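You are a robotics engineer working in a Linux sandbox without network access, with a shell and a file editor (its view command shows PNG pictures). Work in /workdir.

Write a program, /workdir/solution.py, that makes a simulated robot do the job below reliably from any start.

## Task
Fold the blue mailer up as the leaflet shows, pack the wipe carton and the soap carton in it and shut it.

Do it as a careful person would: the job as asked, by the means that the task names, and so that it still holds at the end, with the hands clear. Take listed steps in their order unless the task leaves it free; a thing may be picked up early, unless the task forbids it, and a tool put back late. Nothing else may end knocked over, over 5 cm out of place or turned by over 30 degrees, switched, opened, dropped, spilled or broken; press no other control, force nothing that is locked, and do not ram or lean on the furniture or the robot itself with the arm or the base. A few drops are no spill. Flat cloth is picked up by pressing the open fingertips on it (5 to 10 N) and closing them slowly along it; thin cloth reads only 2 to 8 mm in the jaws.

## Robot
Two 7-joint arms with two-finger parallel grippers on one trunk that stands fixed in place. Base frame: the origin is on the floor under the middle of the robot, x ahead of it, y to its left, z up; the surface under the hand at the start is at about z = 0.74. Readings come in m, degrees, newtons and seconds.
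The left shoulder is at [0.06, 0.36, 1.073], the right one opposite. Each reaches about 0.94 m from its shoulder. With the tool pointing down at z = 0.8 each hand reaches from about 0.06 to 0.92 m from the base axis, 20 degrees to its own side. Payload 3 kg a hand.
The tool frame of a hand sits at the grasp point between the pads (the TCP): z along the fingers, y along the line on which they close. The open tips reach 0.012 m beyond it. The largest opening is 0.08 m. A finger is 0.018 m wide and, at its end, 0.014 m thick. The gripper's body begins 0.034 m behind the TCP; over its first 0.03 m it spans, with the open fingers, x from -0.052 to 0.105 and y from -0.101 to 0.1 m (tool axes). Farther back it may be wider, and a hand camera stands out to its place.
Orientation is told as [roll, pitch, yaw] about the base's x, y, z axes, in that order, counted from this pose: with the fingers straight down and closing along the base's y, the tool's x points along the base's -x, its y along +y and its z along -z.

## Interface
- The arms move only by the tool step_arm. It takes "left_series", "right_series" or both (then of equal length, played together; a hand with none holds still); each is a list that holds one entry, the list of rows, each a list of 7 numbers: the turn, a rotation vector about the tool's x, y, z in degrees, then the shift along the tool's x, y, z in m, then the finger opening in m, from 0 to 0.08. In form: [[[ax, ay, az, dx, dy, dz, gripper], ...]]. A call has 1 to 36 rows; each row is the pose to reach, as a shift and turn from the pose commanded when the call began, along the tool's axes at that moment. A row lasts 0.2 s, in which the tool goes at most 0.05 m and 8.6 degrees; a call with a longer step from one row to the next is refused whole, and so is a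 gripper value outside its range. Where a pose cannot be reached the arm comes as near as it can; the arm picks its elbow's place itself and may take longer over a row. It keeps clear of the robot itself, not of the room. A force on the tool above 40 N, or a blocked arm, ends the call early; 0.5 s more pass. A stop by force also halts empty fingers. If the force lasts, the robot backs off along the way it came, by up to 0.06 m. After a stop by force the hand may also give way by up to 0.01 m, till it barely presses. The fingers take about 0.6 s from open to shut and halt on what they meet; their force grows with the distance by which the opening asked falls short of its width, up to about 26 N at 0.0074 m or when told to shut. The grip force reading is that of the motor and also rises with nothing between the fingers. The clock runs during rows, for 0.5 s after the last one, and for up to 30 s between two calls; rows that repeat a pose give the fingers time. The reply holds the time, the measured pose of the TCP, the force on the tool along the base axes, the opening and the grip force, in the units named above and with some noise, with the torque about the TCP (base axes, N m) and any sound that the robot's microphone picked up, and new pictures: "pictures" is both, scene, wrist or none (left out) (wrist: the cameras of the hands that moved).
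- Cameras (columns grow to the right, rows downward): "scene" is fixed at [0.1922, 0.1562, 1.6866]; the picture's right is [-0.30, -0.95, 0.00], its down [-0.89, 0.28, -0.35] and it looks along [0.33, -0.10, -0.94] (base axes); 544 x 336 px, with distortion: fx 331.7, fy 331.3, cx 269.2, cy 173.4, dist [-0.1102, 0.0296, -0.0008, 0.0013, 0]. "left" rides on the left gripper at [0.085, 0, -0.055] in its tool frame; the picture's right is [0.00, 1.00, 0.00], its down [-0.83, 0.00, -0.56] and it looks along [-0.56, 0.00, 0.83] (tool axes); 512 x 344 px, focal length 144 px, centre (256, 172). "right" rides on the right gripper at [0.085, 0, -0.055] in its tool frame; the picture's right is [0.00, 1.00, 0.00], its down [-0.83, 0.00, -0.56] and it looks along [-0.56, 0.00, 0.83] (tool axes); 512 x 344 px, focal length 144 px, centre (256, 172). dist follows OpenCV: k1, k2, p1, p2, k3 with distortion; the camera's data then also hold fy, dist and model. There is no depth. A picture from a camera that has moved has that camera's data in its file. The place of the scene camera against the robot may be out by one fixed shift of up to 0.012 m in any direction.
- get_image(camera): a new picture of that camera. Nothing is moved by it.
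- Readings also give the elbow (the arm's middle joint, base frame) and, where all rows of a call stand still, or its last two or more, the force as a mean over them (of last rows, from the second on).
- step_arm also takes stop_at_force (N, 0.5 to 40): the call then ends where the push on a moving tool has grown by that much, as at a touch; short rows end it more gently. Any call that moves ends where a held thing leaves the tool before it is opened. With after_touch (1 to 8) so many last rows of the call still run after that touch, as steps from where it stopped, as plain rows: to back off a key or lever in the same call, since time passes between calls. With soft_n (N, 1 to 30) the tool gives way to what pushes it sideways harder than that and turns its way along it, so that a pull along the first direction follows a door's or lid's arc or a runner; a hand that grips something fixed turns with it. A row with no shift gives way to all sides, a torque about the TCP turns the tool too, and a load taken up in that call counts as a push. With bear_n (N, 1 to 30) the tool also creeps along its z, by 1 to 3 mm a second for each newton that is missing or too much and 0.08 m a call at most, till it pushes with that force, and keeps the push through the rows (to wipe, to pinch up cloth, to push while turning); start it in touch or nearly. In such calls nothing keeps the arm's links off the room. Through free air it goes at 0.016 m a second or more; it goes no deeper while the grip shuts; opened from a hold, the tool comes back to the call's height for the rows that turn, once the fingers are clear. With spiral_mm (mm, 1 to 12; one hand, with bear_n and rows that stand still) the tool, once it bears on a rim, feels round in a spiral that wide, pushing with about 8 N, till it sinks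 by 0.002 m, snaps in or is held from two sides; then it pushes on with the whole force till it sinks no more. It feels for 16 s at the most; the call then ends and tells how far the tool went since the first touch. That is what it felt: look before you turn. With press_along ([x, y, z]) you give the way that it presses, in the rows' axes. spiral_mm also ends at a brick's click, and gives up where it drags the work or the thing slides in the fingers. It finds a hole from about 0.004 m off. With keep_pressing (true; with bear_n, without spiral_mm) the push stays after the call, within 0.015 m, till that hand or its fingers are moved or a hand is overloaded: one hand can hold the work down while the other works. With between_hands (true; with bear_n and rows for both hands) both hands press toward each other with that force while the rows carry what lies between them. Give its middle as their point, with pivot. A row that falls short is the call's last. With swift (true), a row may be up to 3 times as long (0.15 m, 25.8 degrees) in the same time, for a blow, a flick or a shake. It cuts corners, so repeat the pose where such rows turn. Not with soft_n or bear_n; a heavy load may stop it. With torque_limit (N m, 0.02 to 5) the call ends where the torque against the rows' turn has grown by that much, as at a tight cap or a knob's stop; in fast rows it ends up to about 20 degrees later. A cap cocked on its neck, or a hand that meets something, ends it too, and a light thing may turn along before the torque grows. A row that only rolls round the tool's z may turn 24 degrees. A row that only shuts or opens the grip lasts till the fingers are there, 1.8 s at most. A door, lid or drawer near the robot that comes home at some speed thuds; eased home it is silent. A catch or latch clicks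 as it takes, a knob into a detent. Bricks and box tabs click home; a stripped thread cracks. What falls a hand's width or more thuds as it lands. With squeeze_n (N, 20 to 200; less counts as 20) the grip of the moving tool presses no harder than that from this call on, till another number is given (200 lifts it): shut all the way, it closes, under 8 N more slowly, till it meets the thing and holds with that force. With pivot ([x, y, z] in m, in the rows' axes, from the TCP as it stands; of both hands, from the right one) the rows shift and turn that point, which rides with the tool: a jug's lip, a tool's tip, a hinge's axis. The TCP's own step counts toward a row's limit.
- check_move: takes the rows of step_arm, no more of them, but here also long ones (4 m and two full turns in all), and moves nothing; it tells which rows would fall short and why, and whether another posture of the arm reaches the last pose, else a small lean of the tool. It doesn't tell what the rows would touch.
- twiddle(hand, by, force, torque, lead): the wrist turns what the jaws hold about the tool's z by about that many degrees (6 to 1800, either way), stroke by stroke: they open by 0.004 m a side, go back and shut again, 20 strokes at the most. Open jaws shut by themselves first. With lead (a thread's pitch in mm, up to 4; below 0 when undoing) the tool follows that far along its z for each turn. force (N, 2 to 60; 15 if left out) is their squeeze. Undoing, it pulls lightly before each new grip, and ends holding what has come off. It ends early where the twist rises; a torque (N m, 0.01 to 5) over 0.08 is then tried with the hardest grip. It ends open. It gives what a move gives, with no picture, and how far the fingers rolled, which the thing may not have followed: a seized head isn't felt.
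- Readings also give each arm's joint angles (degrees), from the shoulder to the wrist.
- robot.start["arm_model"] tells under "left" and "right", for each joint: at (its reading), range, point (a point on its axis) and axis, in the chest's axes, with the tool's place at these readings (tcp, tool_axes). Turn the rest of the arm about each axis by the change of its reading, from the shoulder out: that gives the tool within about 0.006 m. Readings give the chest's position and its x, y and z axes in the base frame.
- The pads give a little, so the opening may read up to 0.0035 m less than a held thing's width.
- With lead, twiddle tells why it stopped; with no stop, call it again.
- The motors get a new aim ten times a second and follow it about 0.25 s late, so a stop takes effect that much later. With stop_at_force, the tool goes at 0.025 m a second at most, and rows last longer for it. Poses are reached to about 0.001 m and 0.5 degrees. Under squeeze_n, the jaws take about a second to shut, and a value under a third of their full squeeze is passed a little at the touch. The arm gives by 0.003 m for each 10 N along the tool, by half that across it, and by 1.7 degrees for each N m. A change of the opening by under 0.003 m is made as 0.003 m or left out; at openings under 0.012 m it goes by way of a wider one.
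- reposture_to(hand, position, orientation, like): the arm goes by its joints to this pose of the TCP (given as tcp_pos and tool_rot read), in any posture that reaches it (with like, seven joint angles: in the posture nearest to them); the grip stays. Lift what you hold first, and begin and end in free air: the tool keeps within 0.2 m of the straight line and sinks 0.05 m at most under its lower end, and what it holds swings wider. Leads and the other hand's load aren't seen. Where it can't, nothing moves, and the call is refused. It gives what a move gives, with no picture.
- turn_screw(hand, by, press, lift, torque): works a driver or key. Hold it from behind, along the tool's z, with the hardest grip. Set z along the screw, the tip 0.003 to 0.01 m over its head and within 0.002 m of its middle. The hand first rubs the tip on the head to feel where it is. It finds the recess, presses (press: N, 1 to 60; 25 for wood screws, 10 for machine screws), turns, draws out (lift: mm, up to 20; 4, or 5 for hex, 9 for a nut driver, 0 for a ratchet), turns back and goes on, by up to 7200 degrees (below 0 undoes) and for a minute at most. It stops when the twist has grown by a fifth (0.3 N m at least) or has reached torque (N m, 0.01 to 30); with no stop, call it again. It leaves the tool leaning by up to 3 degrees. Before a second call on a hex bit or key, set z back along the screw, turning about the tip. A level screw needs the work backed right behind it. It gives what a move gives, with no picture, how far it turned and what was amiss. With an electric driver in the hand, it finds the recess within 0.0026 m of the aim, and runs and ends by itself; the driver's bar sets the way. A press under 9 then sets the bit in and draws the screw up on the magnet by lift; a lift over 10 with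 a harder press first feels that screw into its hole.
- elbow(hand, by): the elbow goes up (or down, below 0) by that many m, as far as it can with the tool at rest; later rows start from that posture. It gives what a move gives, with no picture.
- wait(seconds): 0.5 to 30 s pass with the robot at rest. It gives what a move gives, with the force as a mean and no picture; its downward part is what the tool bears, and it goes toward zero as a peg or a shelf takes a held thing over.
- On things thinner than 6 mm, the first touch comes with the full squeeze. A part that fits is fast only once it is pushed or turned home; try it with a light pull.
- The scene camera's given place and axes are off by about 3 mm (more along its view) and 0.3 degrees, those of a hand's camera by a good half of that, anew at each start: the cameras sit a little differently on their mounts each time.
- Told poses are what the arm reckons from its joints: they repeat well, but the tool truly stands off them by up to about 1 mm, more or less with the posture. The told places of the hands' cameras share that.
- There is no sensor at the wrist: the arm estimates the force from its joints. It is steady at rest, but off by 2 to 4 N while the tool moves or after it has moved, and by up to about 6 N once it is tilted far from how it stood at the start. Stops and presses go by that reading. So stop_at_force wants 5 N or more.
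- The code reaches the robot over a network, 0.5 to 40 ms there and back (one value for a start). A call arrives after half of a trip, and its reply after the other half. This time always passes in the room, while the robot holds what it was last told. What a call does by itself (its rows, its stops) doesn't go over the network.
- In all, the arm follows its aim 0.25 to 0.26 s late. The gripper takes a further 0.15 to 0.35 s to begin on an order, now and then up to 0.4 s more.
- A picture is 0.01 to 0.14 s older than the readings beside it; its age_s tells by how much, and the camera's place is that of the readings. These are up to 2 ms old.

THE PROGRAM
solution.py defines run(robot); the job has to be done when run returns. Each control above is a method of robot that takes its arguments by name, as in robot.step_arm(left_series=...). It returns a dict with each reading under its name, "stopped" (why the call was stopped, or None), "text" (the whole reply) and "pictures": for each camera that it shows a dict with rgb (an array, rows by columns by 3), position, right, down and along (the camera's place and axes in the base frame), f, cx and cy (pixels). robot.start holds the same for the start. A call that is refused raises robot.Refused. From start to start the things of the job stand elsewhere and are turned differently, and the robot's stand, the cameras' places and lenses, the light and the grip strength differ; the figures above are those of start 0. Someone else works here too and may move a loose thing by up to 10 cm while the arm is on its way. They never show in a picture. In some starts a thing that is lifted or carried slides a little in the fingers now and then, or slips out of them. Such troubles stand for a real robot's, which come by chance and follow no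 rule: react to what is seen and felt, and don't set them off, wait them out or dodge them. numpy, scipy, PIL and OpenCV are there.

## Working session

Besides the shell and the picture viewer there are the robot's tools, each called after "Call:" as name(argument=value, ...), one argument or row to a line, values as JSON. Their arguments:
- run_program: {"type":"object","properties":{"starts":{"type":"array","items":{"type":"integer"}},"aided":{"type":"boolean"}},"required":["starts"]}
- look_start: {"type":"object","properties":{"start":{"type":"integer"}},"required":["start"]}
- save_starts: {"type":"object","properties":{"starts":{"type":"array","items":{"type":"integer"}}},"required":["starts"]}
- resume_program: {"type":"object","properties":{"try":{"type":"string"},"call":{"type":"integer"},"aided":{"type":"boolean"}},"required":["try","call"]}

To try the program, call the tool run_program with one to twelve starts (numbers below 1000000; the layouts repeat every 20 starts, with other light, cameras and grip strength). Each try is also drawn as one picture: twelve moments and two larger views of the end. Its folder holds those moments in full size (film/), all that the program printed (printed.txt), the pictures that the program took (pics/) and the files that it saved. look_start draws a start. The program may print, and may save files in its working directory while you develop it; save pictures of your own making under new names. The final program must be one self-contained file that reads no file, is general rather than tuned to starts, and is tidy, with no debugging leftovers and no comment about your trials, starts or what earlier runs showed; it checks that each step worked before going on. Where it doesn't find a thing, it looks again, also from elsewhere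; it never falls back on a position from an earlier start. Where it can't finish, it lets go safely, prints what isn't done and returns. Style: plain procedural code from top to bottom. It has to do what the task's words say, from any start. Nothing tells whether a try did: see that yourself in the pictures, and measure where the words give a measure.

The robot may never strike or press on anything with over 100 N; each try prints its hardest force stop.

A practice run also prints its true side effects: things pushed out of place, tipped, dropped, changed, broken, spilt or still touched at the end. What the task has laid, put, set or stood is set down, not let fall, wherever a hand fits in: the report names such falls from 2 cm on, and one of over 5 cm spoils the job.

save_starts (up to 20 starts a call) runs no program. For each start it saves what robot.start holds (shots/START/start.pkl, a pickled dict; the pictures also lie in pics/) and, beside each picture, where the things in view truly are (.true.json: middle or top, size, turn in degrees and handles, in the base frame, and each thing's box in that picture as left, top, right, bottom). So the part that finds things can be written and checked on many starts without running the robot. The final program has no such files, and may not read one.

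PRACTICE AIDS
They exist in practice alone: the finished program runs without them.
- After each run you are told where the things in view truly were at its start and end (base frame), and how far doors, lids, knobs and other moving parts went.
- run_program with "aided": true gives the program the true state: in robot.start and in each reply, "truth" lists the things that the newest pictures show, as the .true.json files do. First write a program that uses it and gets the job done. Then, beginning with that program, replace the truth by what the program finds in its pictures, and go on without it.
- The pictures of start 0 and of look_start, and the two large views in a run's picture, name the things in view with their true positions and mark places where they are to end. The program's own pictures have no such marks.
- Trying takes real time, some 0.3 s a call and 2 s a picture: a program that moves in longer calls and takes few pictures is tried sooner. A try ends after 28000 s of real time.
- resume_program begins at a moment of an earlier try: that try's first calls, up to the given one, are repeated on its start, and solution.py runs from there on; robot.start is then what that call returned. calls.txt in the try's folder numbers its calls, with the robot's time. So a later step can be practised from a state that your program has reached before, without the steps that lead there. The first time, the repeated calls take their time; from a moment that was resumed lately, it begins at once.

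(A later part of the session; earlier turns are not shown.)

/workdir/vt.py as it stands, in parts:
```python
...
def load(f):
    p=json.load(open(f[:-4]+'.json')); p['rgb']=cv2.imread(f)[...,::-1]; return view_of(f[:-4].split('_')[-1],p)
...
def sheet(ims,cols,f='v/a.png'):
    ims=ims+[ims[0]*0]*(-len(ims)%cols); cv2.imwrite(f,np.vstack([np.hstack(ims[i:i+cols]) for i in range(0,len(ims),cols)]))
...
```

```bash
cd /workdir && cat vision.py main.py
```

```text
# ---------------------------------------------------------------- seeing

def grown(mask, size):
    """A mask without its specks, made wider."""
    clean = cv2.morphologyEx(np.uint8(mask), cv2.MORPH_OPEN, np.ones((3, 3), np.uint8))
    return cv2.dilate(clean, np.ones((size, size), np.uint8)) > 0


def view_of(camera, picture):
    """A picture with masks of the things' colours, and points along the edges where blue card meets the table's wood."""
    rgb = cv2.GaussianBlur(np.float32(picture["rgb"]), (0, 0), 0.7) + 4
    if camera in HANDS:
        rgb = rgb[:int(picture["cy"] + 0.72 * picture["f"])]   # the other rows show the gripper's body
    red, green, blue = np.moveaxis(rgb, -1, 0)
    brown = rgb[(red > 1.3 * blue) & (red > 1.05 * green) & (green > 1.1 * blue) & (blue > 0.55 * green)]
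    if len(brown) > 500:   # the table's wood tells the light and the colour cast
        rgb *= WOOD / np.median(brown[brown[:, 1] >= np.median(brown[:, 1])], axis=0)
    red, green, blue = np.moveaxis(rgb, -1, 0)
    warm, cool = red / green, blue / green
    card = (blue > 1.55 * red) & (cool > 1.18)
    wood = (red > 1.25 * blue) & (cool < 0.92) & (red > 45)
    pale = grown((warm > 0.8) & (warm < 1.12) & (cool > 0.85) & (cool < 1.25) & (green > 50), 1)
    masks = {"table": card | (warm > 1.1) & (warm < 1.38) & (cool > 0.56) & (cool < 0.86),
             "wipe carton": binary_propagation(grown(pale & (blue > 130), 1), mask=pale),
             "soap carton": (warm > 1.2) & (cool > 0.93) & (red > 50)}

    box = np.ones((7, 7), np.uint8)
    level = blue - red - (cv2.dilate(blue - red, box) + cv2.erode(blue - red, box)) / 2
    slope = np.stack(np.gradient(blue - red)[::-1], -1)
    steep = np.linalg.norm(slope, axis=-1)
    found = grown(card, 7) & grown(wood, 7) & (np.abs(level) < 0.5 * steep)
    outward = (level[found] / steep[found] + MARGIN + 0.35) / steep[found]
    edge = np.argwhere(found)[:, ::-1] + 0.5 - outward[:, None] * slope[found]
    return dict(picture, camera=camera, edge=edge[::len(edge) // 400 + 1], masks=masks,
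                inland=cv2.distanceTransform(np.uint8(wood), cv2.DIST_L2, 5))


def photo(camera):
    return view_of(camera, S["robot"].get_image(camera=camera)["pictures"][camera])


def project(view, points):
    """The pixels at which a camera, with its mounting error, sees these points of the base frame."""
    error = S["errors"][view["camera"]]
    seen = (points - 1000 * np.array(view["position"])) @ np.array([view["right"], view["down"], view["along"]]).T
    seen = (seen - error[:3]) @ cv2.Rodrigues(np.radians(error[3:] / 10))[0]
    flat = seen[..., :2] / np.maximum(seen[..., 2:], 5)
    square = np.minimum((flat ** 2).sum(-1, keepdims=True), 2)
    k1, k2 = view.get("dist", (0, 0))[:2]
    return flat * (1 + k1 * square + k2 * square ** 2) * [view["f"], view.get("fy", view["f"])] + [view["cx"], view["cy"]]


def sample(view, image, points):
    """The values that one of a view's images has at these points of the base frame."""
    return map_coordinates(np.float32(image), np.moveaxis(project(view, points)[..., ::-1] - 0.5, -1, 0), float, order=1)


def slabs(place, angles):
    """The corners of every panel in the base frame."""
    axes = turn("z", place[2])
    return [(np.array([(*p, z) for p in PANELS[name][3] for z in (-1.5, 1.5)]) @ fold.T + shift) @ axes.T + [*place[:2], S["table"]]
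            for name, (fold, shift) in panel_frames(angles).items()]


def misfit(views, solids):
    """How far each edge point lies outside the outline of these convex solids, in pixels."""
    misses = []
    for view in views:
        distances = []
        for corners in np.split(project(view, np.vstack(solids)), np.cumsum([len(s) for s in solids])[:-1]):
            hull = corners[cv2.convexHull(np.float32(corners), returnPoints=False)[:, 0]]
            normals = (np.roll(hull, -1, 0) - hull)[:, ::-1] * [1, -1]
            normals /= np.linalg.norm(normals, axis=1, keepdims=True) + 1e-9
            distances.append((normals @ view["edge"].T - (normals * hull).sum(1, keepdims=True)).max(0))
        misses.append(np.min(distances, axis=0) - MARGIN)
    return np.concatenate(misses)


def settle(residuals, guess):
    """The values near a guess that leave the least residuals, stray edge points aside."""
    for scale in (5, 0.8):
        fit = least_squares(lambda x: residuals(guess + 10 * x), np.zeros(len(guess)), loss="cauchy", f_scale=scale, max_nfev=15, ftol=1e-3)
        guess = guess + 10 * fit.x
    return guess


def best_of(residuals, guesses, scale):
    return min(guesses, key=lambda guess: np.log1p((residuals(guess) / scale) ** 2).sum())


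def search_mailer(views, turns):
    """Find the mailer anywhere near where it is thought to be."""
    views = [dict(view, edge=view["edge"][::4]) for view in views]

    def residuals(place):
        return misfit(views, slabs(place, S["angles"]))

    shifts = range(-160, 161, 40)
    places = [settle(residuals, best_of(residuals, np.r_[S["origin"][:2], S["heading"]] + list(product(shifts, shifts, [angle])), 10))
              for angle in turns]
    x, y, heading = best_of(residuals, places, 2)
    set_box(x, y, (heading + 180) % 360 - 180)


def fit_mailer(views, likely, unsure=()):
    """The mailer's place and the angles of its creases that fit these views, and the share of edges that they explain."""
    names = list(dict.fromkeys([*unsure, *likely]))
    expected = np.array([likely.get(name, 0) for name in names], float)
    spread = np.array([120 if name in unsure else 20 for name in names])

    def residuals(values):
        solids = slabs(values[:3], dict(zip(names, values[3:])))
        on_wood = [np.maximum(sample(view, view["inland"], np.vstack(solids)) - 2.5, 0) for view in views]
        return np.concatenate([misfit(views, solids), *on_wood * 3, np.repeat((values[3:] - expected) / spread, 16)])

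    values = settle(residuals, np.r_[S["origin"][:2], S["heading"], expected])
    for k in range(3, 3 + len(unsure)):
        values = best_of(residuals, [np.r_[values[:k], angle, values[k + 1:]] for angle in (values[k], *range(0, 100, 8))], 2)
    values = settle(residuals, values)
    angles = dict(zip(names, values[3:]))
    misses = misfit(views, slabs(values[:3], angles))
    return values[:3], angles, np.sum(np.abs(misses) < 1.5) / max(len(misses), 200)


def calibrate(views):
    """Work out how the cameras sit on their mounts from views of the flat blank, and place the blank exactly."""
    spread = np.repeat([4, 4, 4, 4, 25, 8], 3)

    def residuals(values):
        S["errors"] = dict(zip(CAMERAS, values[3:].reshape(3, 6)))
        return np.r_[misfit(views, slabs(values[:3], {})), np.repeat(values[3:] / spread, 9)]

    values = settle(residuals, np.r_[S["origin"][:2], S["heading"], np.zeros(18)])
    S["errors"] = dict(zip(CAMERAS, values[3:].reshape(3, 6)))
    set_box(*values[:3])


def spot_carton(name, views):
    """The middle and the heading of a carton that lies on the table, or None if no view shows it whole."""
    *size, height = CARTONS[name]
    ticks = np.arange(-480, 480, 1.5)
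    grid = np.stack(np.meshgrid(ticks, ticks, [height]), -1)[:, :, 0] + S["origin"]
    best, least = None, np.inf
    for view in views:
        top = grown(sample(view, view["masks"][name], grid) > 0.5, 1)
        for outline in cv2.findContours(np.uint8(top), cv2.RETR_EXTERNAL, cv2.CHAIN_APPROX_SIMPLE)[0]:
            outline = np.float32(grid[outline[:, 0, 1], outline[:, 0, 0], :2])
            middle, sides, heading = cv2.minAreaRect(outline)
            if sides[0] < sides[1]:
                sides, heading = sides[::-1], heading + 90
            excess = np.subtract(sides, size)
            if excess.min() < -9 or excess.max() > 25 or cv2.contourArea(cv2.convexHull(outline)) < 0.85 * np.prod(sides):
                continue
            axes, middle = turn("z", heading), np.array([*middle, S["table"]])
            to_camera = (1000 * np.array(view["position"]) - middle) @ axes
            ring = [(a * (sides[0] / 2 + 22), b * (sides[1] / 2 + 22), height) for a, b in product((-1, 0, 1), repeat=2) if a or b]
            doubt = np.abs(excess).sum() + np.linalg.norm(to_camera) / 30
            if doubt < least and sample(view, view["masks"]["table"], middle + np.array(ring) @ axes.T).mean() > 0.35:
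                flank = np.clip(excess + 1, 0, height * np.abs(to_camera[:2]) / to_camera[2]) * np.sign(to_camera[:2])
                best, least = np.r_[middle[:2] - axes[:2, :2] @ flank / 2, heading], doubt
    return best


def slid_by(name, hand):
    """How far a held carton sits ahead of its place in the hand, judged by the end that faces the hand's camera."""
    view, (place, axes) = photo(hand), measured(hand)
    shifts = np.arange(-25, 25, 0.5)
    strip = np.stack(np.meshgrid(CARTONS[name][0] / 2 - LEAD - shifts, range(-22, 23, 4), [TIP + 6]), -1)[:, :, 0]
    return shifts[np.argmax(sample(view, view["masks"][name], place + strip @ axes.T).mean(axis=0) > 0.5)]


def on_table(points):
    """Which of these points of the base frame were seen to lie on the bare table or on the mailer."""
    return np.max([sample(view, view["masks"]["table"], points) for view in S["table views"]], axis=0) > 0.5


def is_packed(name, views):
    """Whether a carton's colour shows on the floor of the mailer."""
    floor = np.array(list(product(range(-40, 41, 4), range(-72, 73, 4), [21]))) @ S["axes"].T + S["origin"]
    return sum(sample(view, view["masks"][name], floor).mean() > 0.07 for view in views) >= 2


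def room_from_cartons(points):
    """The least distance along the table from these points to a carton."""
    return min([np.linalg.norm(np.maximum(np.abs((points - [x, y, 0]) @ turn("z", heading)) - np.divide(CARTONS[name], 2), 0)[:, :2], axis=1).min()
                for name, (x, y, heading) in S["cartons"].items()], default=999)


def look(hoped=None):
    """Find the mailer and the cartons, from higher up if need be. `hoped` holds angles that a step was to leave."""
    hoped, before = hoped or {}, S["angles"]
    for height in (0, 100, 180):
        park(height)
        S["views"] = views = [photo(camera) for camera in CAMERAS]
        if height:
            search_mailer(views, range(-180, 180, 15) if not before else range(-45, 46, 15))
            park()
        guesses = [hoped, {name: 0.55 * angle for name, angle in hoped.items()}, {}] if hoped else [{}]
        fits = [fit_mailer(views, before | guess, [name for name in hoped if hoped[name]]) for guess in guesses]
        place, S["seen"], share = next(fit for fit in fits if fit[2] > max(other[2] for other in fits) - 0.03)
        if share > 0.6:
            set_box(*place)
            S["cartons"] = {name: spot for name in CARTONS if (spot := spot_carton(name, views)) is not None}
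            return
    raise Trouble("the mailer cannot be made out in the pictures")


def check_place(hand):
    """Make sure, with this hand's camera and the fixed one, that nobody has moved the mailer."""
    (x, y, heading), _, share = fit_mailer([photo(hand), photo("scene")], S["seen"])
    expect(share > 0.35 and np.hypot(*in_box_frame(x, y)) < 6 and abs(heading - S["heading"]) < 3.5, "the mailer has moved")


# ---------------------------------------------------------------- the job

def find_mailer():
    """Find the flat blank, and let it show how the cameras sit."""
    early = [view_of(camera, picture) for camera, picture in S["robot"].start["pictures"].items()]
    set_box(*MIDDLE)
    search_mailer(early, range(-180, 180, 15))
    if fit_mailer(early, {})[2] < 0.4:
        set_box(*MIDDLE)   # not seen yet: the hands look for it from both sides of the middle
    first = S["origin"]
    look()
    S["table views"] = S["views"] + early
    calibrate(S["table views"] if np.linalg.norm(S["origin"] - first) < 8 else S["views"])


def on_side(angles, mark):
    return {name + mark: angle for name, angle in angles.items()}


EARS = {"front ear": 85, "back ear": 85}
WALL = {"outer": 90, "top": 90, "inner": 90}
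# What to do, how, the angles that it leaves, and what has to be seen or heard at least.
STEPS = [
    ("raise the front wall", raise_front_wall, (), {"front": 32}, {"front": 14}),
    ("crease the front wall", crease_front_wall, (), {"front": 84, "front ear+": 0, "front ear-": 0}, {"front": 72}),
    ("raise the back wall", raise_back_wall, (), {"back": 45, "lid": 0, "tuck": 0}, {"back": 25}),
    ("crease the back wall", crease_back_wall, (), {"back": 75}, {"back": 66}),
    ("fold the left ears", fold_ears, (1,), on_side(EARS, "+"), {"front ear+": 45, "back ear+": 45}),
    ("fold the right ears", fold_ears, (-1,), on_side(EARS, "-"), {"front ear-": 45, "back ear-": 45}),
    ("roll the right wall", roll_side_wall, (-1,), on_side(WALL, "-") | {"front": 90, "back": 89}, {"outer-": 78, "clicks": 2}),
    ("roll the left wall", roll_side_wall, (1,), on_side(WALL, "+"), {"outer+": 78, "clicks": 2}),
    ("pack the wipe carton", pack, ("wipe carton", 34), {}, {"wipe carton": True}),
    ("pack the soap carton", pack, ("soap carton", -34), {}, {"soap carton": True}),
    ("bend the tuck flap", bend_tuck, (), {"tuck": 91}, {"tuck": 60}),
    ("bend the left wing", bend_wing, (1,), {"wing+": 90}, {"wing+": 60}),
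    ("bend the right wing", bend_wing, (-1,), {"wing-": 90}, {"wing-": 60}),
    ("shut the lid", shut_lid, (), {"lid": 90}, {"lid": 86}),
]


def carry_out(what, step, arguments, angles, least):
    """Do a step and look whether it worked; try again if it did not."""
    S["clicks"] = 0
    for failures in range(4):
        S["failures"] = failures
        try:
            step(*arguments)
        except (Trouble, S["robot"].Refused) as trouble:
            print(f"Trying to {what}: {trouble}")
            get_clear()
        look(angles)
        found = S["seen"] | {"clicks": S["clicks"]} | {name: is_packed(name, S["views"]) for name in CARTONS}
        if all(found[name] >= value for name, value in least.items()):
            S["angles"] = S["angles"] | angles
            return
    raise Trouble("it did not work in four tries")


def run(robot):
    S.update(robot=robot, last=robot.start, table=740.0, angles={}, clicks=0, errors=dict.fromkeys(CAMERAS, np.zeros(6)))
    for hand in HANDS:
        S[hand] = (*measured(hand), 80)
    left = list(STEPS)
    try:
        find_mailer()
        while left:
            carry_out(*left[0])
            left.pop(0)
        print("The mailer is folded, packed and shut.")
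    except (Trouble, robot.Refused) as trouble:
        print(f"Stopped: {trouble}. Not done: {', '.join(step[0] for step in left)}.")
```

Call:
run_program(
  starts=[220,226,230,238,225,227],
  aided=true,
)

```text
start 220: the program ran to its end; ended at 574 s after 286 calls; force stops 0; side effects: none; picture: runs/059_start220/film.png
truly, at the start (base frame, m): blue mailer middle [0.433, 0.154, 0.741], turned -115.0 degrees; wipe carton middle [0.698, 0.298, 0.749], turned -179.0 degrees; blue mailer inside top [0.437, 0.152, 0.743], turned -115.0 degrees; soap carton middle [0.604, -0.175, 0.749], turned -128.0 degrees; blue mailer left outer wall middle [0.489, 0.276, 0.741], turned to 0.0 degrees (shut 90.0, open 0.0); blue mailer left wall top middle [0.504, 0.308, 0.741], turned to 0.0 degrees (shut 90.0, open 0.0); blue mailer left inner wall middle [0.518, 0.339, 0.741], turned to 0.0 degrees (shut 90.0, open 0.0); blue mailer left front ear middle [0.401, 0.31, 0.741], turned to -0.0 degrees (shut 90.0, open 0.0); blue mailer left back ear middle [0.572, 0.231, 0.741], turned to 0.0 degrees (shut 90.0, open 0.0); blue mailer front wall middle [0.346, 0.193, 0.741], turned to 0.0 degrees (shut 90.0, open 0.0); blue mailer back wall middle [0.52, 0.114, 0.741], turned to -0.0 degrees (shut 90.0, open 0.0); blue mailer right back ear middle [0.465, -0.003, 0.741], turned to 0.0 degrees (shut 90.0, open 0.0); yellow t-shirt middle [0.571, 0.5, 0.772], its own corners (two of the hem, then the upper outer ends) [[0.492, 0.495, 0.741], [0.564, 0.504, 0.741], [0.62, 0.401, 0.741], [0.516, 0.576, 0.741]], the middle of its top edge [0.655, 0.477, 0.745], 20% lying open; blue mailer right lid wing middle [0.558, -0.031, 0.741], turned to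 0.0 degrees (shut 90.0, open 0.0); blue mailer left lid wing middle [0.654, 0.179, 0.741], turned to 0.0 degrees (shut 90.0, open 0.0); blue mailer right wall top middle [0.362, -0.001, 0.741], turned to 0.0 degrees (shut 90.0, open 0.0)
truly, at the end (base frame, m): blue mailer middle [0.442, 0.029, 0.741], turned -90.0 degrees; wipe carton middle [0.698, 0.298, 0.749], turned -179.0 degrees; blue mailer inside top [0.446, 0.029, 0.743], turned -90.0 degrees; soap carton middle [0.604, -0.175, 0.749], turned -128.0 degrees; blue mailer left lid wing middle [0.507, 0.144, 0.868], turned to 0.1 degrees (shut 90.0, open 0.0); blue mailer right lid wing middle [0.507, -0.087, 0.868], turned to 1.1 degrees (shut 90.0, open 0.0); blue mailer left wall top middle [0.442, 0.129, 0.804], turned to 91.0 degrees (shut 90.0, open 0.0); blue mailer right wall top middle [0.442, -0.072, 0.805], turned to 88.7 degrees (shut 90.0, open 0.0); blue mailer left outer wall middle [0.442, 0.132, 0.773], turned to 89.6 degrees (shut 90.0, open 0.0); blue mailer right outer wall middle [0.442, -0.075, 0.773], turned to 89.6 degrees (shut 90.0, open 0.0); blue mailer left inner wall middle [0.442, 0.125, 0.773], turned to 88.3 degrees (shut 90.0, open 0.0); blue mailer right inner wall middle [0.442, -0.068, 0.774], turned to 90.6 degrees (shut 90.0, open 0.0); blue mailer tuck flap middle [0.507, 0.029, 0.957], turned to 1.2 degrees (shut 90.0, open 0.0); blue mailer lid middle [0.507, 0.029, 0.867], turned to 0.6 degrees (shut 90.0, open 0.0); blue mailer front wall middle [0.378, 0.029, 0.773], turned to 90.0 degrees (shut 90.0, open 0.0); blue mailer back wall middle [0.507, 0.029, 0.773], turned to 89.3 degrees (shut 90.0, open 0.0)
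truly, parts that move: blue mailer left outer wall turns from 90 (shut) to 0 (open) degrees: 0 at the start, 0 to 90.4 on the way, 89.6 at the end; blue mailer left wall top turns from 90 (shut) to 0 (open) degrees: 0 at the start, -0.3 to 97.9 on the way, 91 at the end; blue mailer left inner wall turns from 90 (shut) to 0 (open) degrees: 0 at the start, 0 to 110 on the way, 88.3 at the end; blue mailer left front ear turns from 90 (shut) to 0 (open) degrees: -0 at the start, -14.4 to 143 on the way, 89.6 at the end; blue mailer left back ear turns from 90 (shut) to 0 (open) degrees: 0 at the start, -1.1 to 144.5 on the way, 89.6 at the end; blue mailer front wall turns from 90 (shut) to 0 (open) degrees: 0 at the start, 0 to 143.1 on the way, 90 at the end; blue mailer back wall turns from 90 (shut) to 0 (open) degrees: -0 at the start, -0 to 136.7 on the way, 89.3 at the end; blue mailer right back ear turns from 90 (shut) to 0 (open) degrees: 0 at the start, -3.1 to 143.7 on the way, 89.6 at the end
Trying to pack the wipe carton: the wipe carton is no longer where it was
Trying to pack the wipe carton: the wipe carton is no longer where it was
Trying to pack the wipe carton: the wipe carton is no longer where it was
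Trying to pack the wipe carton: the wipe carton is no longer where it was
Stopped: it did not work in four tries. Not done: pack the wipe carton, pack the soap carton, bend the tuck flap, bend the left wing, bend the right wing, shut the lid.
lid 0.6 0.6

start 226: the program ran to its end; ended at 800 s after 372 calls; force stops 0; side effects: none; picture: runs/059_start226/film.png
truly, at the start (base frame, m): blue mailer middle [0.433, 0.148, 0.741], turned -119.0 degrees; wipe carton middle [0.678, 0.304, 0.749], turned -16.0 degrees; blue mailer inside top [0.436, 0.146, 0.743], turned -119.0 degrees; soap carton middle [0.684, -0.187, 0.749], turned 9.0 degrees; blue mailer right back ear middle [0.452, -0.01, 0.741], turned to 0.0 degrees (shut 90.0, open 0.0); blue mailer right lid wing middle [0.543, -0.046, 0.741], turned to 0.0 degrees (shut 90.0, open 0.0); blue mailer right wall top middle [0.35, 0.0, 0.741], turned to 0.0 degrees (shut 90.0, open 0.0); blue mailer right outer wall middle [0.367, 0.031, 0.741], turned to 0.0 degrees (shut 90.0, open 0.0); blue mailer right inner wall middle [0.333, -0.03, 0.741], turned to 0.0 degrees (shut 90.0, open 0.0); yellow t-shirt middle [0.571, 0.5, 0.772], its own corners (two of the hem, then the upper outer ends) [[0.492, 0.495, 0.741], [0.564, 0.504, 0.741], [0.62, 0.401, 0.741], [0.516, 0.576, 0.741]], the middle of its top edge [0.655, 0.477, 0.745], 20% lying open; blue mailer left inner wall middle [0.533, 0.326, 0.741], turned to 0.0 degrees (shut 90.0, open 0.0); blue mailer left front ear middle [0.414, 0.307, 0.741], turned to -0.0 degrees (shut 90.0, open 0.0); blue mailer lid middle [0.598, 0.056, 0.741], turned to -0.0 degrees (shut 90.0, open 0.0); blue mailer left wall top middle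 [0.516, 0.296, 0.741], turned to 0.0 degrees (shut 90.0, open 0.0); blue mailer back wall middle [0.516, 0.102, 0.741], turned to -0.0 degrees (shut 90.0, open 0.0); blue mailer left outer wall middle [0.499, 0.266, 0.741], turned to 0.0 degrees (shut 90.0, open 0.0)
truly, at the end (base frame, m): blue mailer right wall top middle [0.429, -0.102, 0.805], turned to 86.7 degrees (shut 90.0, open 0.0); blue mailer left wall top middle [0.428, 0.099, 0.804], turned to 90.6 degrees (shut 90.0, open 0.0); blue mailer right outer wall middle [0.429, -0.105, 0.773], turned to 89.6 degrees (shut 90.0, open 0.0); blue mailer left outer wall middle [0.428, 0.102, 0.773], turned to 89.6 degrees (shut 90.0, open 0.0); blue mailer right inner wall middle [0.429, -0.098, 0.774], turned to 92.6 degrees (shut 90.0, open 0.0); blue mailer left inner wall middle [0.428, 0.095, 0.773], turned to 88.7 degrees (shut 90.0, open 0.0); blue mailer lid middle [0.429, -0.002, 0.802], turned to 90.9 degrees (shut 90.0, open 0.0); blue mailer front wall middle [0.364, -0.002, 0.773], turned to 89.2 degrees (shut 90.0, open 0.0); yellow t-shirt middle [0.571, 0.5, 0.772], its own corners (two of the hem, then the upper outer ends) [[0.492, 0.495, 0.741], [0.564, 0.504, 0.741], [0.62, 0.401, 0.741], [0.516, 0.576, 0.741]], the middle of its top edge [0.655, 0.477, 0.745], 20% lying open
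truly, parts that move: blue mailer right back ear turns from 90 (shut) to 0 (open) degrees: 0 at the start, -3.3 to 143.7 on the way, 89.6 at the end; blue mailer right lid wing turns from 90 (shut) to 0 (open) degrees: 0 at the start, 0 to 156.5 on the way, 91.1 at the end; blue mailer right wall top turns from 90 (shut) to 0 (open) degrees: 0 at the start, -0.3 to 91.7 on the way, 86.7 at the end; blue mailer right outer wall turns from 90 (shut) to 0 (open) degrees: 0 at the start, -0.1 to 90.1 on the way, 89.6 at the end; blue mailer right inner wall turns from 90 (shut) to 0 (open) degrees: 0 at the start, 0 to 112 on the way, 92.6 at the end; blue mailer left inner wall turns from 90 (shut) to 0 (open) degrees: 0 at the start, 0 to 109.6 on the way, 88.7 at the end; blue mailer left front ear turns from 90 (shut) to 0 (open) degrees: -0 at the start, -13.3 to 141.8 on the way, 89.6 at the end; blue mailer lid turns from 90 (shut) to 0 (open) degrees: -0 at the start, -3.6 to 90.9 on the way, 90.9 at the end
slid 1.5 slid 3.0 The mailer is folded, packed and shut.
lid 90.9 90.9

start 230: the program ran to its end; ended at 334 s after 178 calls; force stops 0; side effects: none; picture: runs/059_start230/film.png
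truly, at the start (base frame, m): blue mailer middle [0.424, -0.037, 0.741], turned -87.0 degrees; wipe carton middle [0.615, 0.174, 0.749], turned -20.0 degrees; blue mailer inside top [0.428, -0.036, 0.743], turned -87.0 degrees; soap carton middle [0.552, -0.275, 0.749], turned 7.0 degrees; yellow t-shirt middle [0.521, 0.4, 0.772], its own corners (two of the hem, then the upper outer ends) [[0.442, 0.395, 0.741], [0.514, 0.404, 0.741], [0.57, 0.301, 0.741], [0.466, 0.476, 0.741]], the middle of its top edge [0.605, 0.377, 0.745], 20% lying open; blue mailer left lid wing middle [0.609, 0.088, 0.741], turned to 0.0 degrees (shut 90.0, open 0.0); blue mailer left back ear middle [0.512, 0.097, 0.741], turned to 0.0 degrees (shut 90.0, open 0.0); blue mailer left inner wall middle [0.414, 0.167, 0.741], turned to 0.0 degrees (shut 90.0, open 0.0); blue mailer left wall top middle [0.416, 0.133, 0.741], turned to 0.0 degrees (shut 90.0, open 0.0); blue mailer left outer wall middle [0.417, 0.098, 0.741], turned to 0.0 degrees (shut 90.0, open 0.0); blue mailer right inner wall middle [0.435, -0.241, 0.741], turned to 0.0 degrees (shut 90.0, open 0.0); blue mailer lid middle [0.614, -0.027, 0.741], turned to 0.0 degrees (shut 90.0, open 0.0); blue mailer right wall top middle [0.433, -0.206, 0.741], turned to 0.0 degrees (shut 90.0, open 0.0); blue mailer right back ear middle [0.525, -0.16, 0.741], turned to 0.0 degrees (shut 90.0, open 0.0); blue mailer back wall middle [0.52, -0.032, 0.741], turned to -0.0 degrees (shut 90.0, open 0.0); blue mailer tuck flap middle [0.704, -0.022, 0.741], turned to -0.0 degrees (shut 90.0, open 0.0)
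truly, at the end (base frame, m): blue mailer middle [0.4, 0.087, 0.792], turned -104.0 degrees; wipe carton middle [0.616, 0.176, 0.749], turned -22.0 degrees; blue mailer inside top [0.403, 0.086, 0.79], turned -104.0 degrees; soap carton middle [0.552, -0.275, 0.749], turned 7.0 degrees; blue mailer left inner wall middle [0.448, 0.285, 0.792], turned to 0.3 degrees (shut 90.0, open 0.0); blue mailer right inner wall middle [0.352, -0.112, 0.793], turned to 0.3 degrees (shut 90.0, open 0.0); blue mailer left wall top middle [0.44, 0.252, 0.792], turned to -0.2 degrees (shut 90.0, open 0.0); blue mailer right front ear middle [0.346, -0.032, 0.868], turned to -3.6 degrees (shut 90.0, open 0.0); blue mailer left front ear middle [0.426, 0.193, 0.852], turned to 69.8 degrees (shut 90.0, open 0.0); blue mailer right wall top middle [0.36, -0.078, 0.793], turned to -0.3 degrees (shut 90.0, open 0.0); blue mailer left outer wall middle [0.432, 0.218, 0.792], turned to -0.1 degrees (shut 90.0, open 0.0); yellow t-shirt middle [0.521, 0.4, 0.772], its own corners (two of the hem, then the upper outer ends) [[0.442, 0.395, 0.741], [0.514, 0.404, 0.741], [0.57, 0.301, 0.741], [0.466, 0.476, 0.741]], the middle of its top edge [0.605, 0.377, 0.745], 20% lying open; blue mailer right outer wall middle [0.368, -0.044, 0.792], turned to 0.5 degrees (shut 90.0, open 0.0); blue mailer right back ear middle [0.436, -0.055, 0.747], turned to -0.6 degrees (shut 90.0, open 0.0); blue mailer left back ear middle [0.487, 0.172, 0.776], turned to 82.3 degrees (shut 90.0, open 0.0); blue mailer right lid wing middle [0.532, -0.065, 0.766], turned to 1.2 degrees (shut 90.0, open 0.0)
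truly, parts that move: blue mailer left lid wing turns from 90 (shut) to 0 (open) degrees: 0 at the start, 0 to 1.4 on the way, 1.4 at the end; blue mailer left back ear turns from 90 (shut) to 0 (open) degrees: 0 at the start, -3.1 to 143.9 on the way, 82.3 at the end; blue mailer left inner wall turns from 90 (shut) to 0 (open) degrees: 0 at the start, 0 to 0.3 on the way, 0.3 at the end; blue mailer left wall top turns from 90 (shut) to 0 (open) degrees: 0 at the start, -0.3 to 0 on the way, -0.2 at the end; blue mailer left outer wall turns from 90 (shut) to 0 (open) degrees: 0 at the start, -0.1 to 0.5 on the way, -0.1 at the end; blue mailer right inner wall turns from 90 (shut) to 0 (open) degrees: 0 at the start, 0 to 0.4 on the way, 0.3 at the end; blue mailer lid turns from 90 (shut) to 0 (open) degrees: 0 at the start, -0.3 to 12.6 on the way, -0.3 at the end; blue mailer right wall top turns from 90 (shut) to 0 (open) degrees: 0 at the start, -0.4 to 0 on the way, -0.3 at the end
Trying to fold the right ears: the mailer cannot be made out in the pictures
Stopped: the mailer cannot be made out in the pictures. Not done: fold the right ears, roll the right wall, roll the left wall, pack the wipe carton, pack the soap carton, bend the tuck flap, bend the left wing, bend the right wing, shut the lid.
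lid -0.3 -0.3

start 238: the program ran to its end; ended at 795 s after 368 calls; force stops 0; side effects: none; picture: runs/059_start238/film.png
truly, at the start (base frame, m): blue mailer middle [0.419, 0.086, 0.741], turned -104.0 degrees; wipe carton middle [0.641, 0.313, 0.749], turned 44.0 degrees; blue mailer inside top [0.423, 0.085, 0.743], turned -104.0 degrees; soap carton middle [0.57, -0.182, 0.749], turned 164.0 degrees; blue mailer right lid wing middle [0.577, -0.072, 0.742], turned to 0.0 degrees (shut 90.0, open 0.0); blue mailer right back ear middle [0.48, -0.062, 0.741], turned to 0.0 degrees (shut 90.0, open 0.0); blue mailer tuck flap middle [0.691, 0.019, 0.742], turned to -0.0 degrees (shut 90.0, open 0.0); blue mailer lid middle [0.603, 0.041, 0.742], turned to 0.0 degrees (shut 90.0, open 0.0); blue mailer left wall top middle [0.459, 0.251, 0.741], turned to 0.0 degrees (shut 90.0, open 0.0); blue mailer left inner wall middle [0.468, 0.284, 0.741], turned to 0.0 degrees (shut 90.0, open 0.0); blue mailer left outer wall middle [0.451, 0.217, 0.741], turned to 0.0 degrees (shut 90.0, open 0.0); blue mailer back wall middle [0.512, 0.063, 0.741], turned to 0.0 degrees (shut 90.0, open 0.0); mailer leaflet middle [0.839, 0.063, 0.873], turned -91.0 degrees; blue mailer left front ear middle [0.358, 0.233, 0.741], turned to -0.0 degrees (shut 90.0, open 0.0); blue mailer left back ear middle [0.541, 0.188, 0.741], turned to 0.0 degrees (shut 90.0, open 0.0); blue mailer right outer wall middle [0.387, -0.045, 0.741], turned to 0.0 degrees (shut 90.0, open 0.0)
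truly, at the end (base frame, m): blue mailer left wall top middle [0.426, 0.101, 0.804], turned to 91.2 degrees (shut 90.0, open 0.0); blue mailer right wall top middle [0.428, -0.099, 0.805], turned to 88.9 degrees (shut 90.0, open 0.0); blue mailer left outer wall middle [0.426, 0.104, 0.773], turned to 89.6 degrees (shut 90.0, open 0.0); blue mailer right outer wall middle [0.428, -0.103, 0.773], turned to 89.6 degrees (shut 90.0, open 0.0); blue mailer left lid wing middle [0.425, 0.093, 0.78], turned to 89.2 degrees (shut 90.0, open 0.0); blue mailer right lid wing middle [0.427, -0.091, 0.78], turned to 89.8 degrees (shut 90.0, open 0.0); blue mailer left inner wall middle [0.426, 0.097, 0.773], turned to 88.1 degrees (shut 90.0, open 0.0); blue mailer right inner wall middle [0.428, -0.095, 0.774], turned to 90.4 degrees (shut 90.0, open 0.0); blue mailer lid middle [0.427, 0.001, 0.804], turned to 89.5 degrees (shut 90.0, open 0.0); blue mailer tuck flap middle [0.366, 0.0, 0.775], turned to 90.1 degrees (shut 90.0, open 0.0); blue mailer back wall middle [0.49, 0.002, 0.773], turned to 91.1 degrees (shut 90.0, open 0.0); blue mailer front wall middle [0.363, 0.0, 0.773], turned to 89.3 degrees (shut 90.0, open 0.0); yellow t-shirt middle [0.521, 0.5, 0.772], its own corners (two of the hem, then the upper outer ends) [[0.442, 0.495, 0.741], [0.514, 0.504, 0.741], [0.57, 0.401, 0.741], [0.466, 0.576, 0.741]], the middle of its top edge [0.605, 0.477, 0.745], 20% lying open
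truly, parts that move: blue mailer right lid wing turns from 90 (shut) to 0 (open) degrees: 0 at the start, 0 to 154.4 on the way, 89.8 at the end; blue mailer right back ear turns from 90 (shut) to 0 (open) degrees: 0 at the start, -3.1 to 143.6 on the way, 89.6 at the end; blue mailer tuck flap turns from 90 (shut) to 0 (open) degrees: -0 at the start, -0.5 to 154.5 on the way, 90.1 at the end; blue mailer lid turns from 90 (shut) to 0 (open) degrees: 0 at the start, -3.4 to 89.5 on the way, 89.5 at the end; blue mailer left wall top turns from 90 (shut) to 0 (open) degrees: 0 at the start, -0.3 to 98.6 on the way, 91.2 at the end; blue mailer left inner wall turns from 90 (shut) to 0 (open) degrees: 0 at the start, 0 to 104.3 on the way, 88.1 at the end; blue mailer left outer wall turns from 90 (shut) to 0 (open) degrees: 0 at the start, -0.7 to 90.1 on the way, 89.6 at the end; blue mailer back wall turns from 90 (shut) to 0 (open) degrees: 0 at the start, 0 to 136.7 on the way, 91.1 at the end
slid -4.0 slid 1.5 The mailer is folded, packed and shut.
lid 89.5 89.5

start 225: the program ran to its end; ended at 56 s after 16 calls; force stops 0; side effects: none; picture: runs/059_start225/film.png
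truly, at the start (base frame, m): blue mailer middle [0.448, 0.064, 0.741], turned -94.0 degrees; wipe carton middle [0.628, 0.271, 0.749], turned -6.0 degrees; blue mailer inside top [0.452, 0.063, 0.743], turned -94.0 degrees; soap carton middle [0.682, -0.211, 0.749], turned -59.0 degrees; blue mailer right lid wing middle [0.63, -0.064, 0.741], turned to 0.0 degrees (shut 90.0, open 0.0); blue mailer right back ear middle [0.533, -0.071, 0.741], turned to 0.0 degrees (shut 90.0, open 0.0); blue mailer right inner wall middle [0.434, -0.14, 0.741], turned to 0.0 degrees (shut 90.0, open 0.0); blue mailer right wall top middle [0.436, -0.106, 0.741], turned to 0.0 degrees (shut 90.0, open 0.0); blue mailer right outer wall middle [0.439, -0.071, 0.741], turned to 0.0 degrees (shut 90.0, open 0.0); blue mailer left inner wall middle [0.461, 0.267, 0.741], turned to 0.0 degrees (shut 90.0, open 0.0); blue mailer left wall top middle [0.459, 0.233, 0.741], turned to 0.0 degrees (shut 90.0, open 0.0); blue mailer left outer wall middle [0.457, 0.198, 0.741], turned to 0.0 degrees (shut 90.0, open 0.0); blue mailer lid middle [0.637, 0.051, 0.741], turned to 0.0 degrees (shut 90.0, open 0.0); blue mailer left back ear middle [0.55, 0.186, 0.741], turned to 0.0 degrees (shut 90.0, open 0.0); blue mailer back wall middle [0.543, 0.057, 0.741], turned to -0.0 degrees (shut 90.0, open 0.0); blue mailer tuck flap middle [0.727, 0.045, 0.741], turned to -0.0 degrees (shut 90.0, open 0.0)
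truly, at the end (base frame, m): blue mailer middle [0.448, 0.064, 0.741], turned -94.0 degrees; wipe carton middle [0.628, 0.271, 0.749], turned -6.0 degrees; blue mailer inside top [0.452, 0.063, 0.743], turned -94.0 degrees; soap carton middle [0.682, -0.211, 0.749], turned -59.0 degrees; blue mailer left inner wall middle [0.461, 0.267, 0.741], turned to 0.0 degrees (shut 90.0, open 0.0); blue mailer right inner wall middle [0.434, -0.14, 0.741], turned to 0.0 degrees (shut 90.0, open 0.0); blue mailer left wall top middle [0.459, 0.233, 0.741], turned to 0.0 degrees (shut 90.0, open 0.0); blue mailer right wall top middle [0.436, -0.106, 0.741], turned to 0.0 degrees (shut 90.0, open 0.0); blue mailer left outer wall middle [0.457, 0.198, 0.741], turned to 0.0 degrees (shut 90.0, open 0.0); blue mailer right outer wall middle [0.439, -0.071, 0.741], turned to 0.0 degrees (shut 90.0, open 0.0); yellow t-shirt middle [0.571, 0.45, 0.772], its own corners (two of the hem, then the upper outer ends) [[0.492, 0.445, 0.741], [0.564, 0.454, 0.741], [0.62, 0.351, 0.741], [0.516, 0.526, 0.741]], the middle of its top edge [0.655, 0.427, 0.745], 20% lying open; blue mailer left front ear middle [0.362, 0.198, 0.741], turned to -0.0 degrees (shut 90.0, open 0.0); blue mailer right front ear middle [0.345, -0.058, 0.741], turned to -0.0 degrees (shut 90.0, open 0.0); blue mailer left back ear middle [0.55, 0.186, 0.741], turned to 0.0 degrees (shut 90.0, open 0.0); blue mailer right back ear middle [0.533, -0.071, 0.741], turned to 0.0 degrees (shut 90.0, open 0.0); blue mailer left lid wing middle [0.646, 0.166, 0.741], turned to 0.0 degrees (shut 90.0, open 0.0)
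truly, parts that move: blue mailer right lid wing turns from 90 (shut) to 0 (open) degrees: 0 at the start, 0 to 0 on the way, 0 at the end; blue mailer right back ear turns from 90 (shut) to 0 (open) degrees: 0 at the start, 0 to 0 on the way, 0 at the end; blue mailer right inner wall turns from 90 (shut) to 0 (open) degrees: 0 at the start, 0 to 0 on the way, 0 at the end; blue mailer right wall top turns from 90 (shut) to 0 (open) degrees: 0 at the start, 0 to 0 on the way, 0 at the end; blue mailer right outer wall turns from 90 (shut) to 0 (open) degrees: 0 at the start, 0 to 0 on the way, 0 at the end; blue mailer left inner wall turns from 90 (shut) to 0 (open) degrees: 0 at the start, 0 to 0 on the way, 0 at the end; blue mailer left wall top turns from 90 (shut) to 0 (open) degrees: 0 at the start, 0 to 0 on the way, 0 at the end; blue mailer left outer wall turns from 90 (shut) to 0 (open) degrees: 0 at the start, 0 to 0 on the way, 0 at the end
Stopped: the mailer cannot be made out in the pictures. Not done: raise the front wall, crease the front wall, raise the back wall, crease the back wall, fold the left ears, fold the right ears, roll the right wall, roll the left wall, pack the wipe carton, pack the soap carton, bend the tuck flap, bend the left wing, bend the right wing, shut the lid.
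lid 0.0 0.0

start 227: the program ran to its end; ended at 762 s after 352 calls; force stops 0; side effects: none; picture: runs/059_start227/film.png
truly, at the start (base frame, m): blue mailer middle [0.411, 0.022, 0.741], turned -90.0 degrees; wipe carton middle [0.592, 0.223, 0.749], turned -19.0 degrees; blue mailer inside top [0.415, 0.022, 0.743], turned -90.0 degrees; soap carton middle [0.639, -0.241, 0.749], turned 6.0 degrees; blue mailer left back ear middle [0.505, 0.151, 0.741], turned to 0.0 degrees (shut 90.0, open 0.0); blue mailer left lid wing middle [0.602, 0.138, 0.741], turned to 0.0 degrees (shut 90.0, open 0.0); blue mailer left wall top middle [0.411, 0.192, 0.741], turned to 0.0 degrees (shut 90.0, open 0.0); blue mailer left inner wall middle [0.411, 0.226, 0.741], turned to 0.0 degrees (shut 90.0, open 0.0); blue mailer left outer wall middle [0.411, 0.157, 0.741], turned to 0.0 degrees (shut 90.0, open 0.0); yellow t-shirt middle [0.521, 0.4, 0.772], its own corners (two of the hem, then the upper outer ends) [[0.442, 0.395, 0.741], [0.514, 0.404, 0.741], [0.57, 0.301, 0.741], [0.466, 0.476, 0.741]], the middle of its top edge [0.605, 0.377, 0.745], 20% lying open; blue mailer back wall middle [0.507, 0.022, 0.741], turned to -0.0 degrees (shut 90.0, open 0.0); blue mailer lid middle [0.601, 0.022, 0.741], turned to 0.0 degrees (shut 90.0, open 0.0); blue mailer left front ear middle [0.317, 0.151, 0.741], turned to -0.0 degrees (shut 90.0, open 0.0); blue mailer tuck flap middle [0.691, 0.022, 0.741], turned to -0.0 degrees (shut 90.0, open 0.0); blue mailer right lid wing middle [0.602, -0.093, 0.741], turned to 0.0 degrees (shut 90.0, open 0.0); blue mailer right back ear middle [0.505, -0.106, 0.741], turned to 0.0 degrees (shut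 90.0, open 0.0)
truly, at the end (base frame, m): blue mailer right wall top middle [0.427, -0.101, 0.805], turned to 88.5 degrees (shut 90.0, open 0.0); blue mailer left wall top middle [0.425, 0.099, 0.805], turned to 89.2 degrees (shut 90.0, open 0.0); blue mailer right outer wall middle [0.427, -0.104, 0.773], turned to 89.6 degrees (shut 90.0, open 0.0); blue mailer left outer wall middle [0.425, 0.103, 0.773], turned to 89.6 degrees (shut 90.0, open 0.0); blue mailer right lid wing middle [0.426, -0.093, 0.779], turned to 90.1 degrees (shut 90.0, open 0.0); blue mailer right inner wall middle [0.427, -0.097, 0.774], turned to 90.9 degrees (shut 90.0, open 0.0); blue mailer left inner wall middle [0.425, 0.096, 0.774], turned to 90.1 degrees (shut 90.0, open 0.0); yellow t-shirt middle [0.521, 0.4, 0.772], its own corners (two of the hem, then the upper outer ends) [[0.442, 0.395, 0.741], [0.514, 0.404, 0.741], [0.57, 0.301, 0.741], [0.466, 0.476, 0.741]], the middle of its top edge [0.605, 0.377, 0.745], 20% lying open; blue mailer lid middle [0.426, -0.001, 0.802], turned to 90.9 degrees (shut 90.0, open 0.0); blue mailer front wall middle [0.361, -0.001, 0.773], turned to 89.3 degrees (shut 90.0, open 0.0); blue mailer back wall middle [0.489, 0.0, 0.773], turned to 91.2 degrees (shut 90.0, open 0.0); folded yellow t-shirt middle [0.548, 0.661, 0.771], turned -89.0 degrees
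truly, parts that move: blue mailer left back ear turns from 90 (shut) to 0 (open) degrees: 0 at the start, -3 to 143.6 on the way, 89.6 at the end; blue mailer left lid wing turns from 90 (shut) to 0 (open) degrees: 0 at the start, 0 to 154.1 on the way, 89.4 at the end; blue mailer left wall top turns from 90 (shut) to 0 (open) degrees: 0 at the start, -0.3 to 98.3 on the way, 89.2 at the end; blue mailer left inner wall turns from 90 (shut) to 0 (open) degrees: 0 at the start, 0 to 109.3 on the way, 90.1 at the end; blue mailer left outer wall turns from 90 (shut) to 0 (open) degrees: 0 at the start, 0 to 90.4 on the way, 89.6 at the end; blue mailer back wall turns from 90 (shut) to 0 (open) degrees: -0 at the start, -0 to 136.6 on the way, 91.2 at the end; blue mailer lid turns from 90 (shut) to 0 (open) degrees: 0 at the start, -3.2 to 90.9 on the way, 90.9 at the end; blue mailer left front ear turns from 90 (shut) to 0 (open) degrees: -0 at the start, -17 to 143.8 on the way, 89.6 at the end
slid 1.5 slid 0.5 The mailer is folded, packed and shut.
lid 90.9 90.9
```

```bash
cd /workdir && ls runs/059_start225 runs/059_start225/pics; cat runs/059_start225/notes.txt; cat t10.py; cat runs/059_start230/notes.txt; echo; tail -20 runs/059_start220/notes.txt; ls runs/059_start220/pics | tail -40
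```

```text
runs/059_start225:
calls.txt
film
film.png
log.pkl
notes.txt
pics
printed.txt
solution.py

runs/059_start225/pics:
000_left.json
000_left.png
000_right.json
000_right.png
000_scene.json
000_scene.png
003_left.json
003_left.png
004_right.json
004_right.png
005_scene.json
005_scene.png
007_left.json
007_left.png
008_right.json
008_right.png
009_scene.json
009_scene.png
013_left.json
013_left.png
014_right.json
014_right.png
015_scene.json
015_scene.png
020_scene.json
020_scene.png
from vt import *
ims=[]
for f in sys.argv[1:]:
    v=load(glob.glob(f)[0]); m=v['masks']; im=np.zeros((*m['table'].shape,3),np.uint8)
    im[v['inland']>0]=(0,40,60); im[m['table']]=(0,90,120); im[m['wipe carton']]=255; im[m['soap carton']]=(255,0,255)
    for p in v['edge']: im[min(int(p[1]),im.shape[0]-1),min(int(p[0]),im.shape[1]-1)]=(0,255,0)
    ims.append(np.vstack([v['rgb'][:290,:512,::-1],im[:290,:512]]))
sheet(ims,3)
   4 [426 -36   3] e [1.9 0.8 0.2] q0.73 c2
0 raise front wall @4 t9
   31 [423 -36   3] e [-0.5 -0.5 -0.4] fw 29/28 q0.98 c2
1 crease front wall @31 t59
   47 [424 -36   3] e [-0.7 -0.3 -0.5] fw 85/83 lfe -3/-4 rfe -3/-4 q0.98 c2
2 raise back wall @47 t93
   73 [423 -36   2] e [-0.7  0.2 -0. ] bw 44/43 l -1/1 tf 1/-0 q0.97 c2
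3 crease back wall @73 t145
   85 [419 -15  -4] e [-0.1  0.2 -0.3] q0.98 c2
   104 [419 -15  -4] e [-0.3 -0.1 -0.3] bw 77/76 q0.97 c2
4 fold left ears @104 t201
   116 [439  16   0] e [-0.4 -0.4 -0. ] q0.96 c2
   137 [439  15   0] e [-0.  -0.5 -0.4] lfe 84/83 lbe 89/82 q0.95 c2
5 fold right ears @137 t259
1 crease front wall @34 t65
   50 [435 152 -25] e [ 1.1 -0.6  0.2] fw 85/83 lfe -1/-1 rfe 0/-1 q0.93 c2
2 raise back wall @50 t100
   83 [433 153 -25] e [ 0.3 -1.3 -0.3] bw 45/43 l -1/1 tf 0/-0 q0.92 c2
3 crease back wall @83 t166
   95 [440  29   0] e [ 1.  -1.  -0.1] q0.93 c2
   111 [439  29   0] e [ 1.1 -1.2  0. ] bw 77/76 q0.93 c2
4 fold left ears @111 t218
   129 [440  29   0] e [ 0.9 -1.4 -0.3] lfe 87/82 lbe 91/83 q0.95 c2
5 fold right ears @129 t264
   150 [440  29   0] e [ 0.9 -1.4 -0.1] rfe 68/82 rbe 88/82 q0.96 c2
6 roll right wall @150 t313
   187 [443  33   0] e [ 0.7 -1.7 -0.2] row 89/90 rwt 90/89 riw 90/90 fw 90/88 bw 92/91 q0.92 c2
7 roll left wall @187 t390
   222 [443  27   0] e [ 1.2 -1.7 -0. ] low 88/90 lwt 96/91 liw 90/88 q0.92 c2
8 pack wipe carton @222 t466
   237 [443  29   0] e [ 1.3 -0.4  0. ] q0.91 c2
   254 [443  29   0] e [ 1.4 -0.4 -0. ] q0.92 c2
   269 [444  28   0] e [ 1.6 -0.8 -0.1] q0.91 c2
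   284 [443  28   0] e [ 1.3 -0.7 -0. ] q0.91 c2267_left.json
267_left.png
268_right.json
268_right.png
269_scene.json
269_scene.png
275_left.json
275_left.png
277_left.json
277_left.png
279_left.json
279_left.png
284_left.json
284_left.png
285_right.json
285_right.png
286_scene.json
286_scene.png
292_left.json
292_left.png
294_left.json
294_left.png
299_left.json
299_left.png
300_right.json
300_right.png
301_scene.json
301_scene.png
307_left.json
307_left.png
309_left.json
309_left.png
314_left.json
314_left.png
315_right.json
315_right.png
316_scene.json
316_scene.png
319_scene.json
319_scene.png
```

```bash
cd /workdir && python3 t10.py runs/059_start225/pics/00[345]_*.png runs/059_start220/pics/27[579]_left.png; cat vt.py
```

```text
import json,pickle,time,glob,sys
exec(open('head.py').read()+open('card.py').read()+open('vision.py').read())
from scipy.optimize import least_squares
np.set_printoptions(precision=1, suppress=True, linewidth=200)
LAY=pickle.load(open('layouts.pkl','rb'))
S.update(table=740.,errors={c:np.zeros(6) for c in ('left','right','scene')},angles={})
def load(f):
    p=json.load(open(f[:-4]+'.json')); p['rgb']=cv2.imread(f)[...,::-1]; return view_of(f[:-4].split('_')[-1],p)
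def draw(v,solids,k=2):
    im=cv2.resize(np.uint8(np.clip(v['rgb']*1.3,0,255))[...,::-1],None,fx=k,fy=k,interpolation=cv2.INTER_CUBIC)
    for s in solids: cv2.polylines(im,[np.int32(cv2.convexHull(np.float32(project(v,s)))*k*16-8)],True,(0,255,255),1,cv2.LINE_AA,4)
    for p,r in zip(v['edge'],misfit([v],solids)): cv2.circle(im,tuple(np.int32(p*k)),1,(0,255,0) if abs(r)<1 else (0,0,255) if r>0 else (255,0,255),-1)
    return im[30*k:310*k,:512*k] if v['camera']=='scene' else im[::-1,::-1][45*k:325*k]
def sheet(ims,cols,f='v/a.png'):
    ims=ims+[ims[0]*0]*(-len(ims)%cols); cv2.imwrite(f,np.vstack([np.hstack(ims[i:i+cols]) for i in range(0,len(ims),cols)]))
def truth(n): b=LAY[n]['blue mailer']; return np.array([1000*b['centre'][0],1000*b['centre'][1],b['yaw']+90.])Traceback (most recent call last):
  File "/workdir/t10.py", line 8, in <module>
    sheet(ims,3)
    ~~~~~^^^^^^^
  File "/workdir/vt.py", line 15, in sheet
    ims=ims+[ims[0]*0]*(-len(ims)%cols); cv2.imwrite(f,np.vstack([np.hstack(ims[i:i+cols]) for i in range(0,len(ims),cols)]))
                                                                  ~~~~~~~~~^^^^^^^^^^^^^^^
    return _nx.concatenate(arrs, 1, dtype=dtype, casting=casting)
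           ~~~~~~~~~~~~~~~^^^^^^^^^^^^^^^^^^^^^^^^^^^^^^^^^^^^^^^
ValueError: all the input array dimensions except for the concatenation axis must match exactly, but along dimension 0, the array at index 0 has size 566 and the array at index 2 has size 580
```

```bash
cd /workdir && cat > t10.py <<'E'
from vt import *
ims=[]
for f in sys.argv[1:]:
    v=load(glob.glob(f)[0]); m=v['masks']; im=np.zeros((*m['table'].shape,3),np.uint8)
    im[v['inland']>0]=(0,40,60); im[m['table']]=(0,90,120); im[m['wipe carton']]=255; im[m['soap carton']]=(255,0,255)
    for p in v['edge']: im[min(int(p[1]),im.shape[0]-1),min(int(p[0]),im.shape[1]-1)]=(0,255,0)
    im=np.vstack([im,np.zeros((100,*im.shape[1:]),np.uint8)])
    ims.append(np.vstack([v['rgb'][:290,:512,::-1],im[:290,:512]]))
sheet(ims,3)
E
python3 t10.py runs/059_start225/pics/00[345]_*.png runs/059_start220/pics/27[579]_left.png
```

```text
(no output)
```

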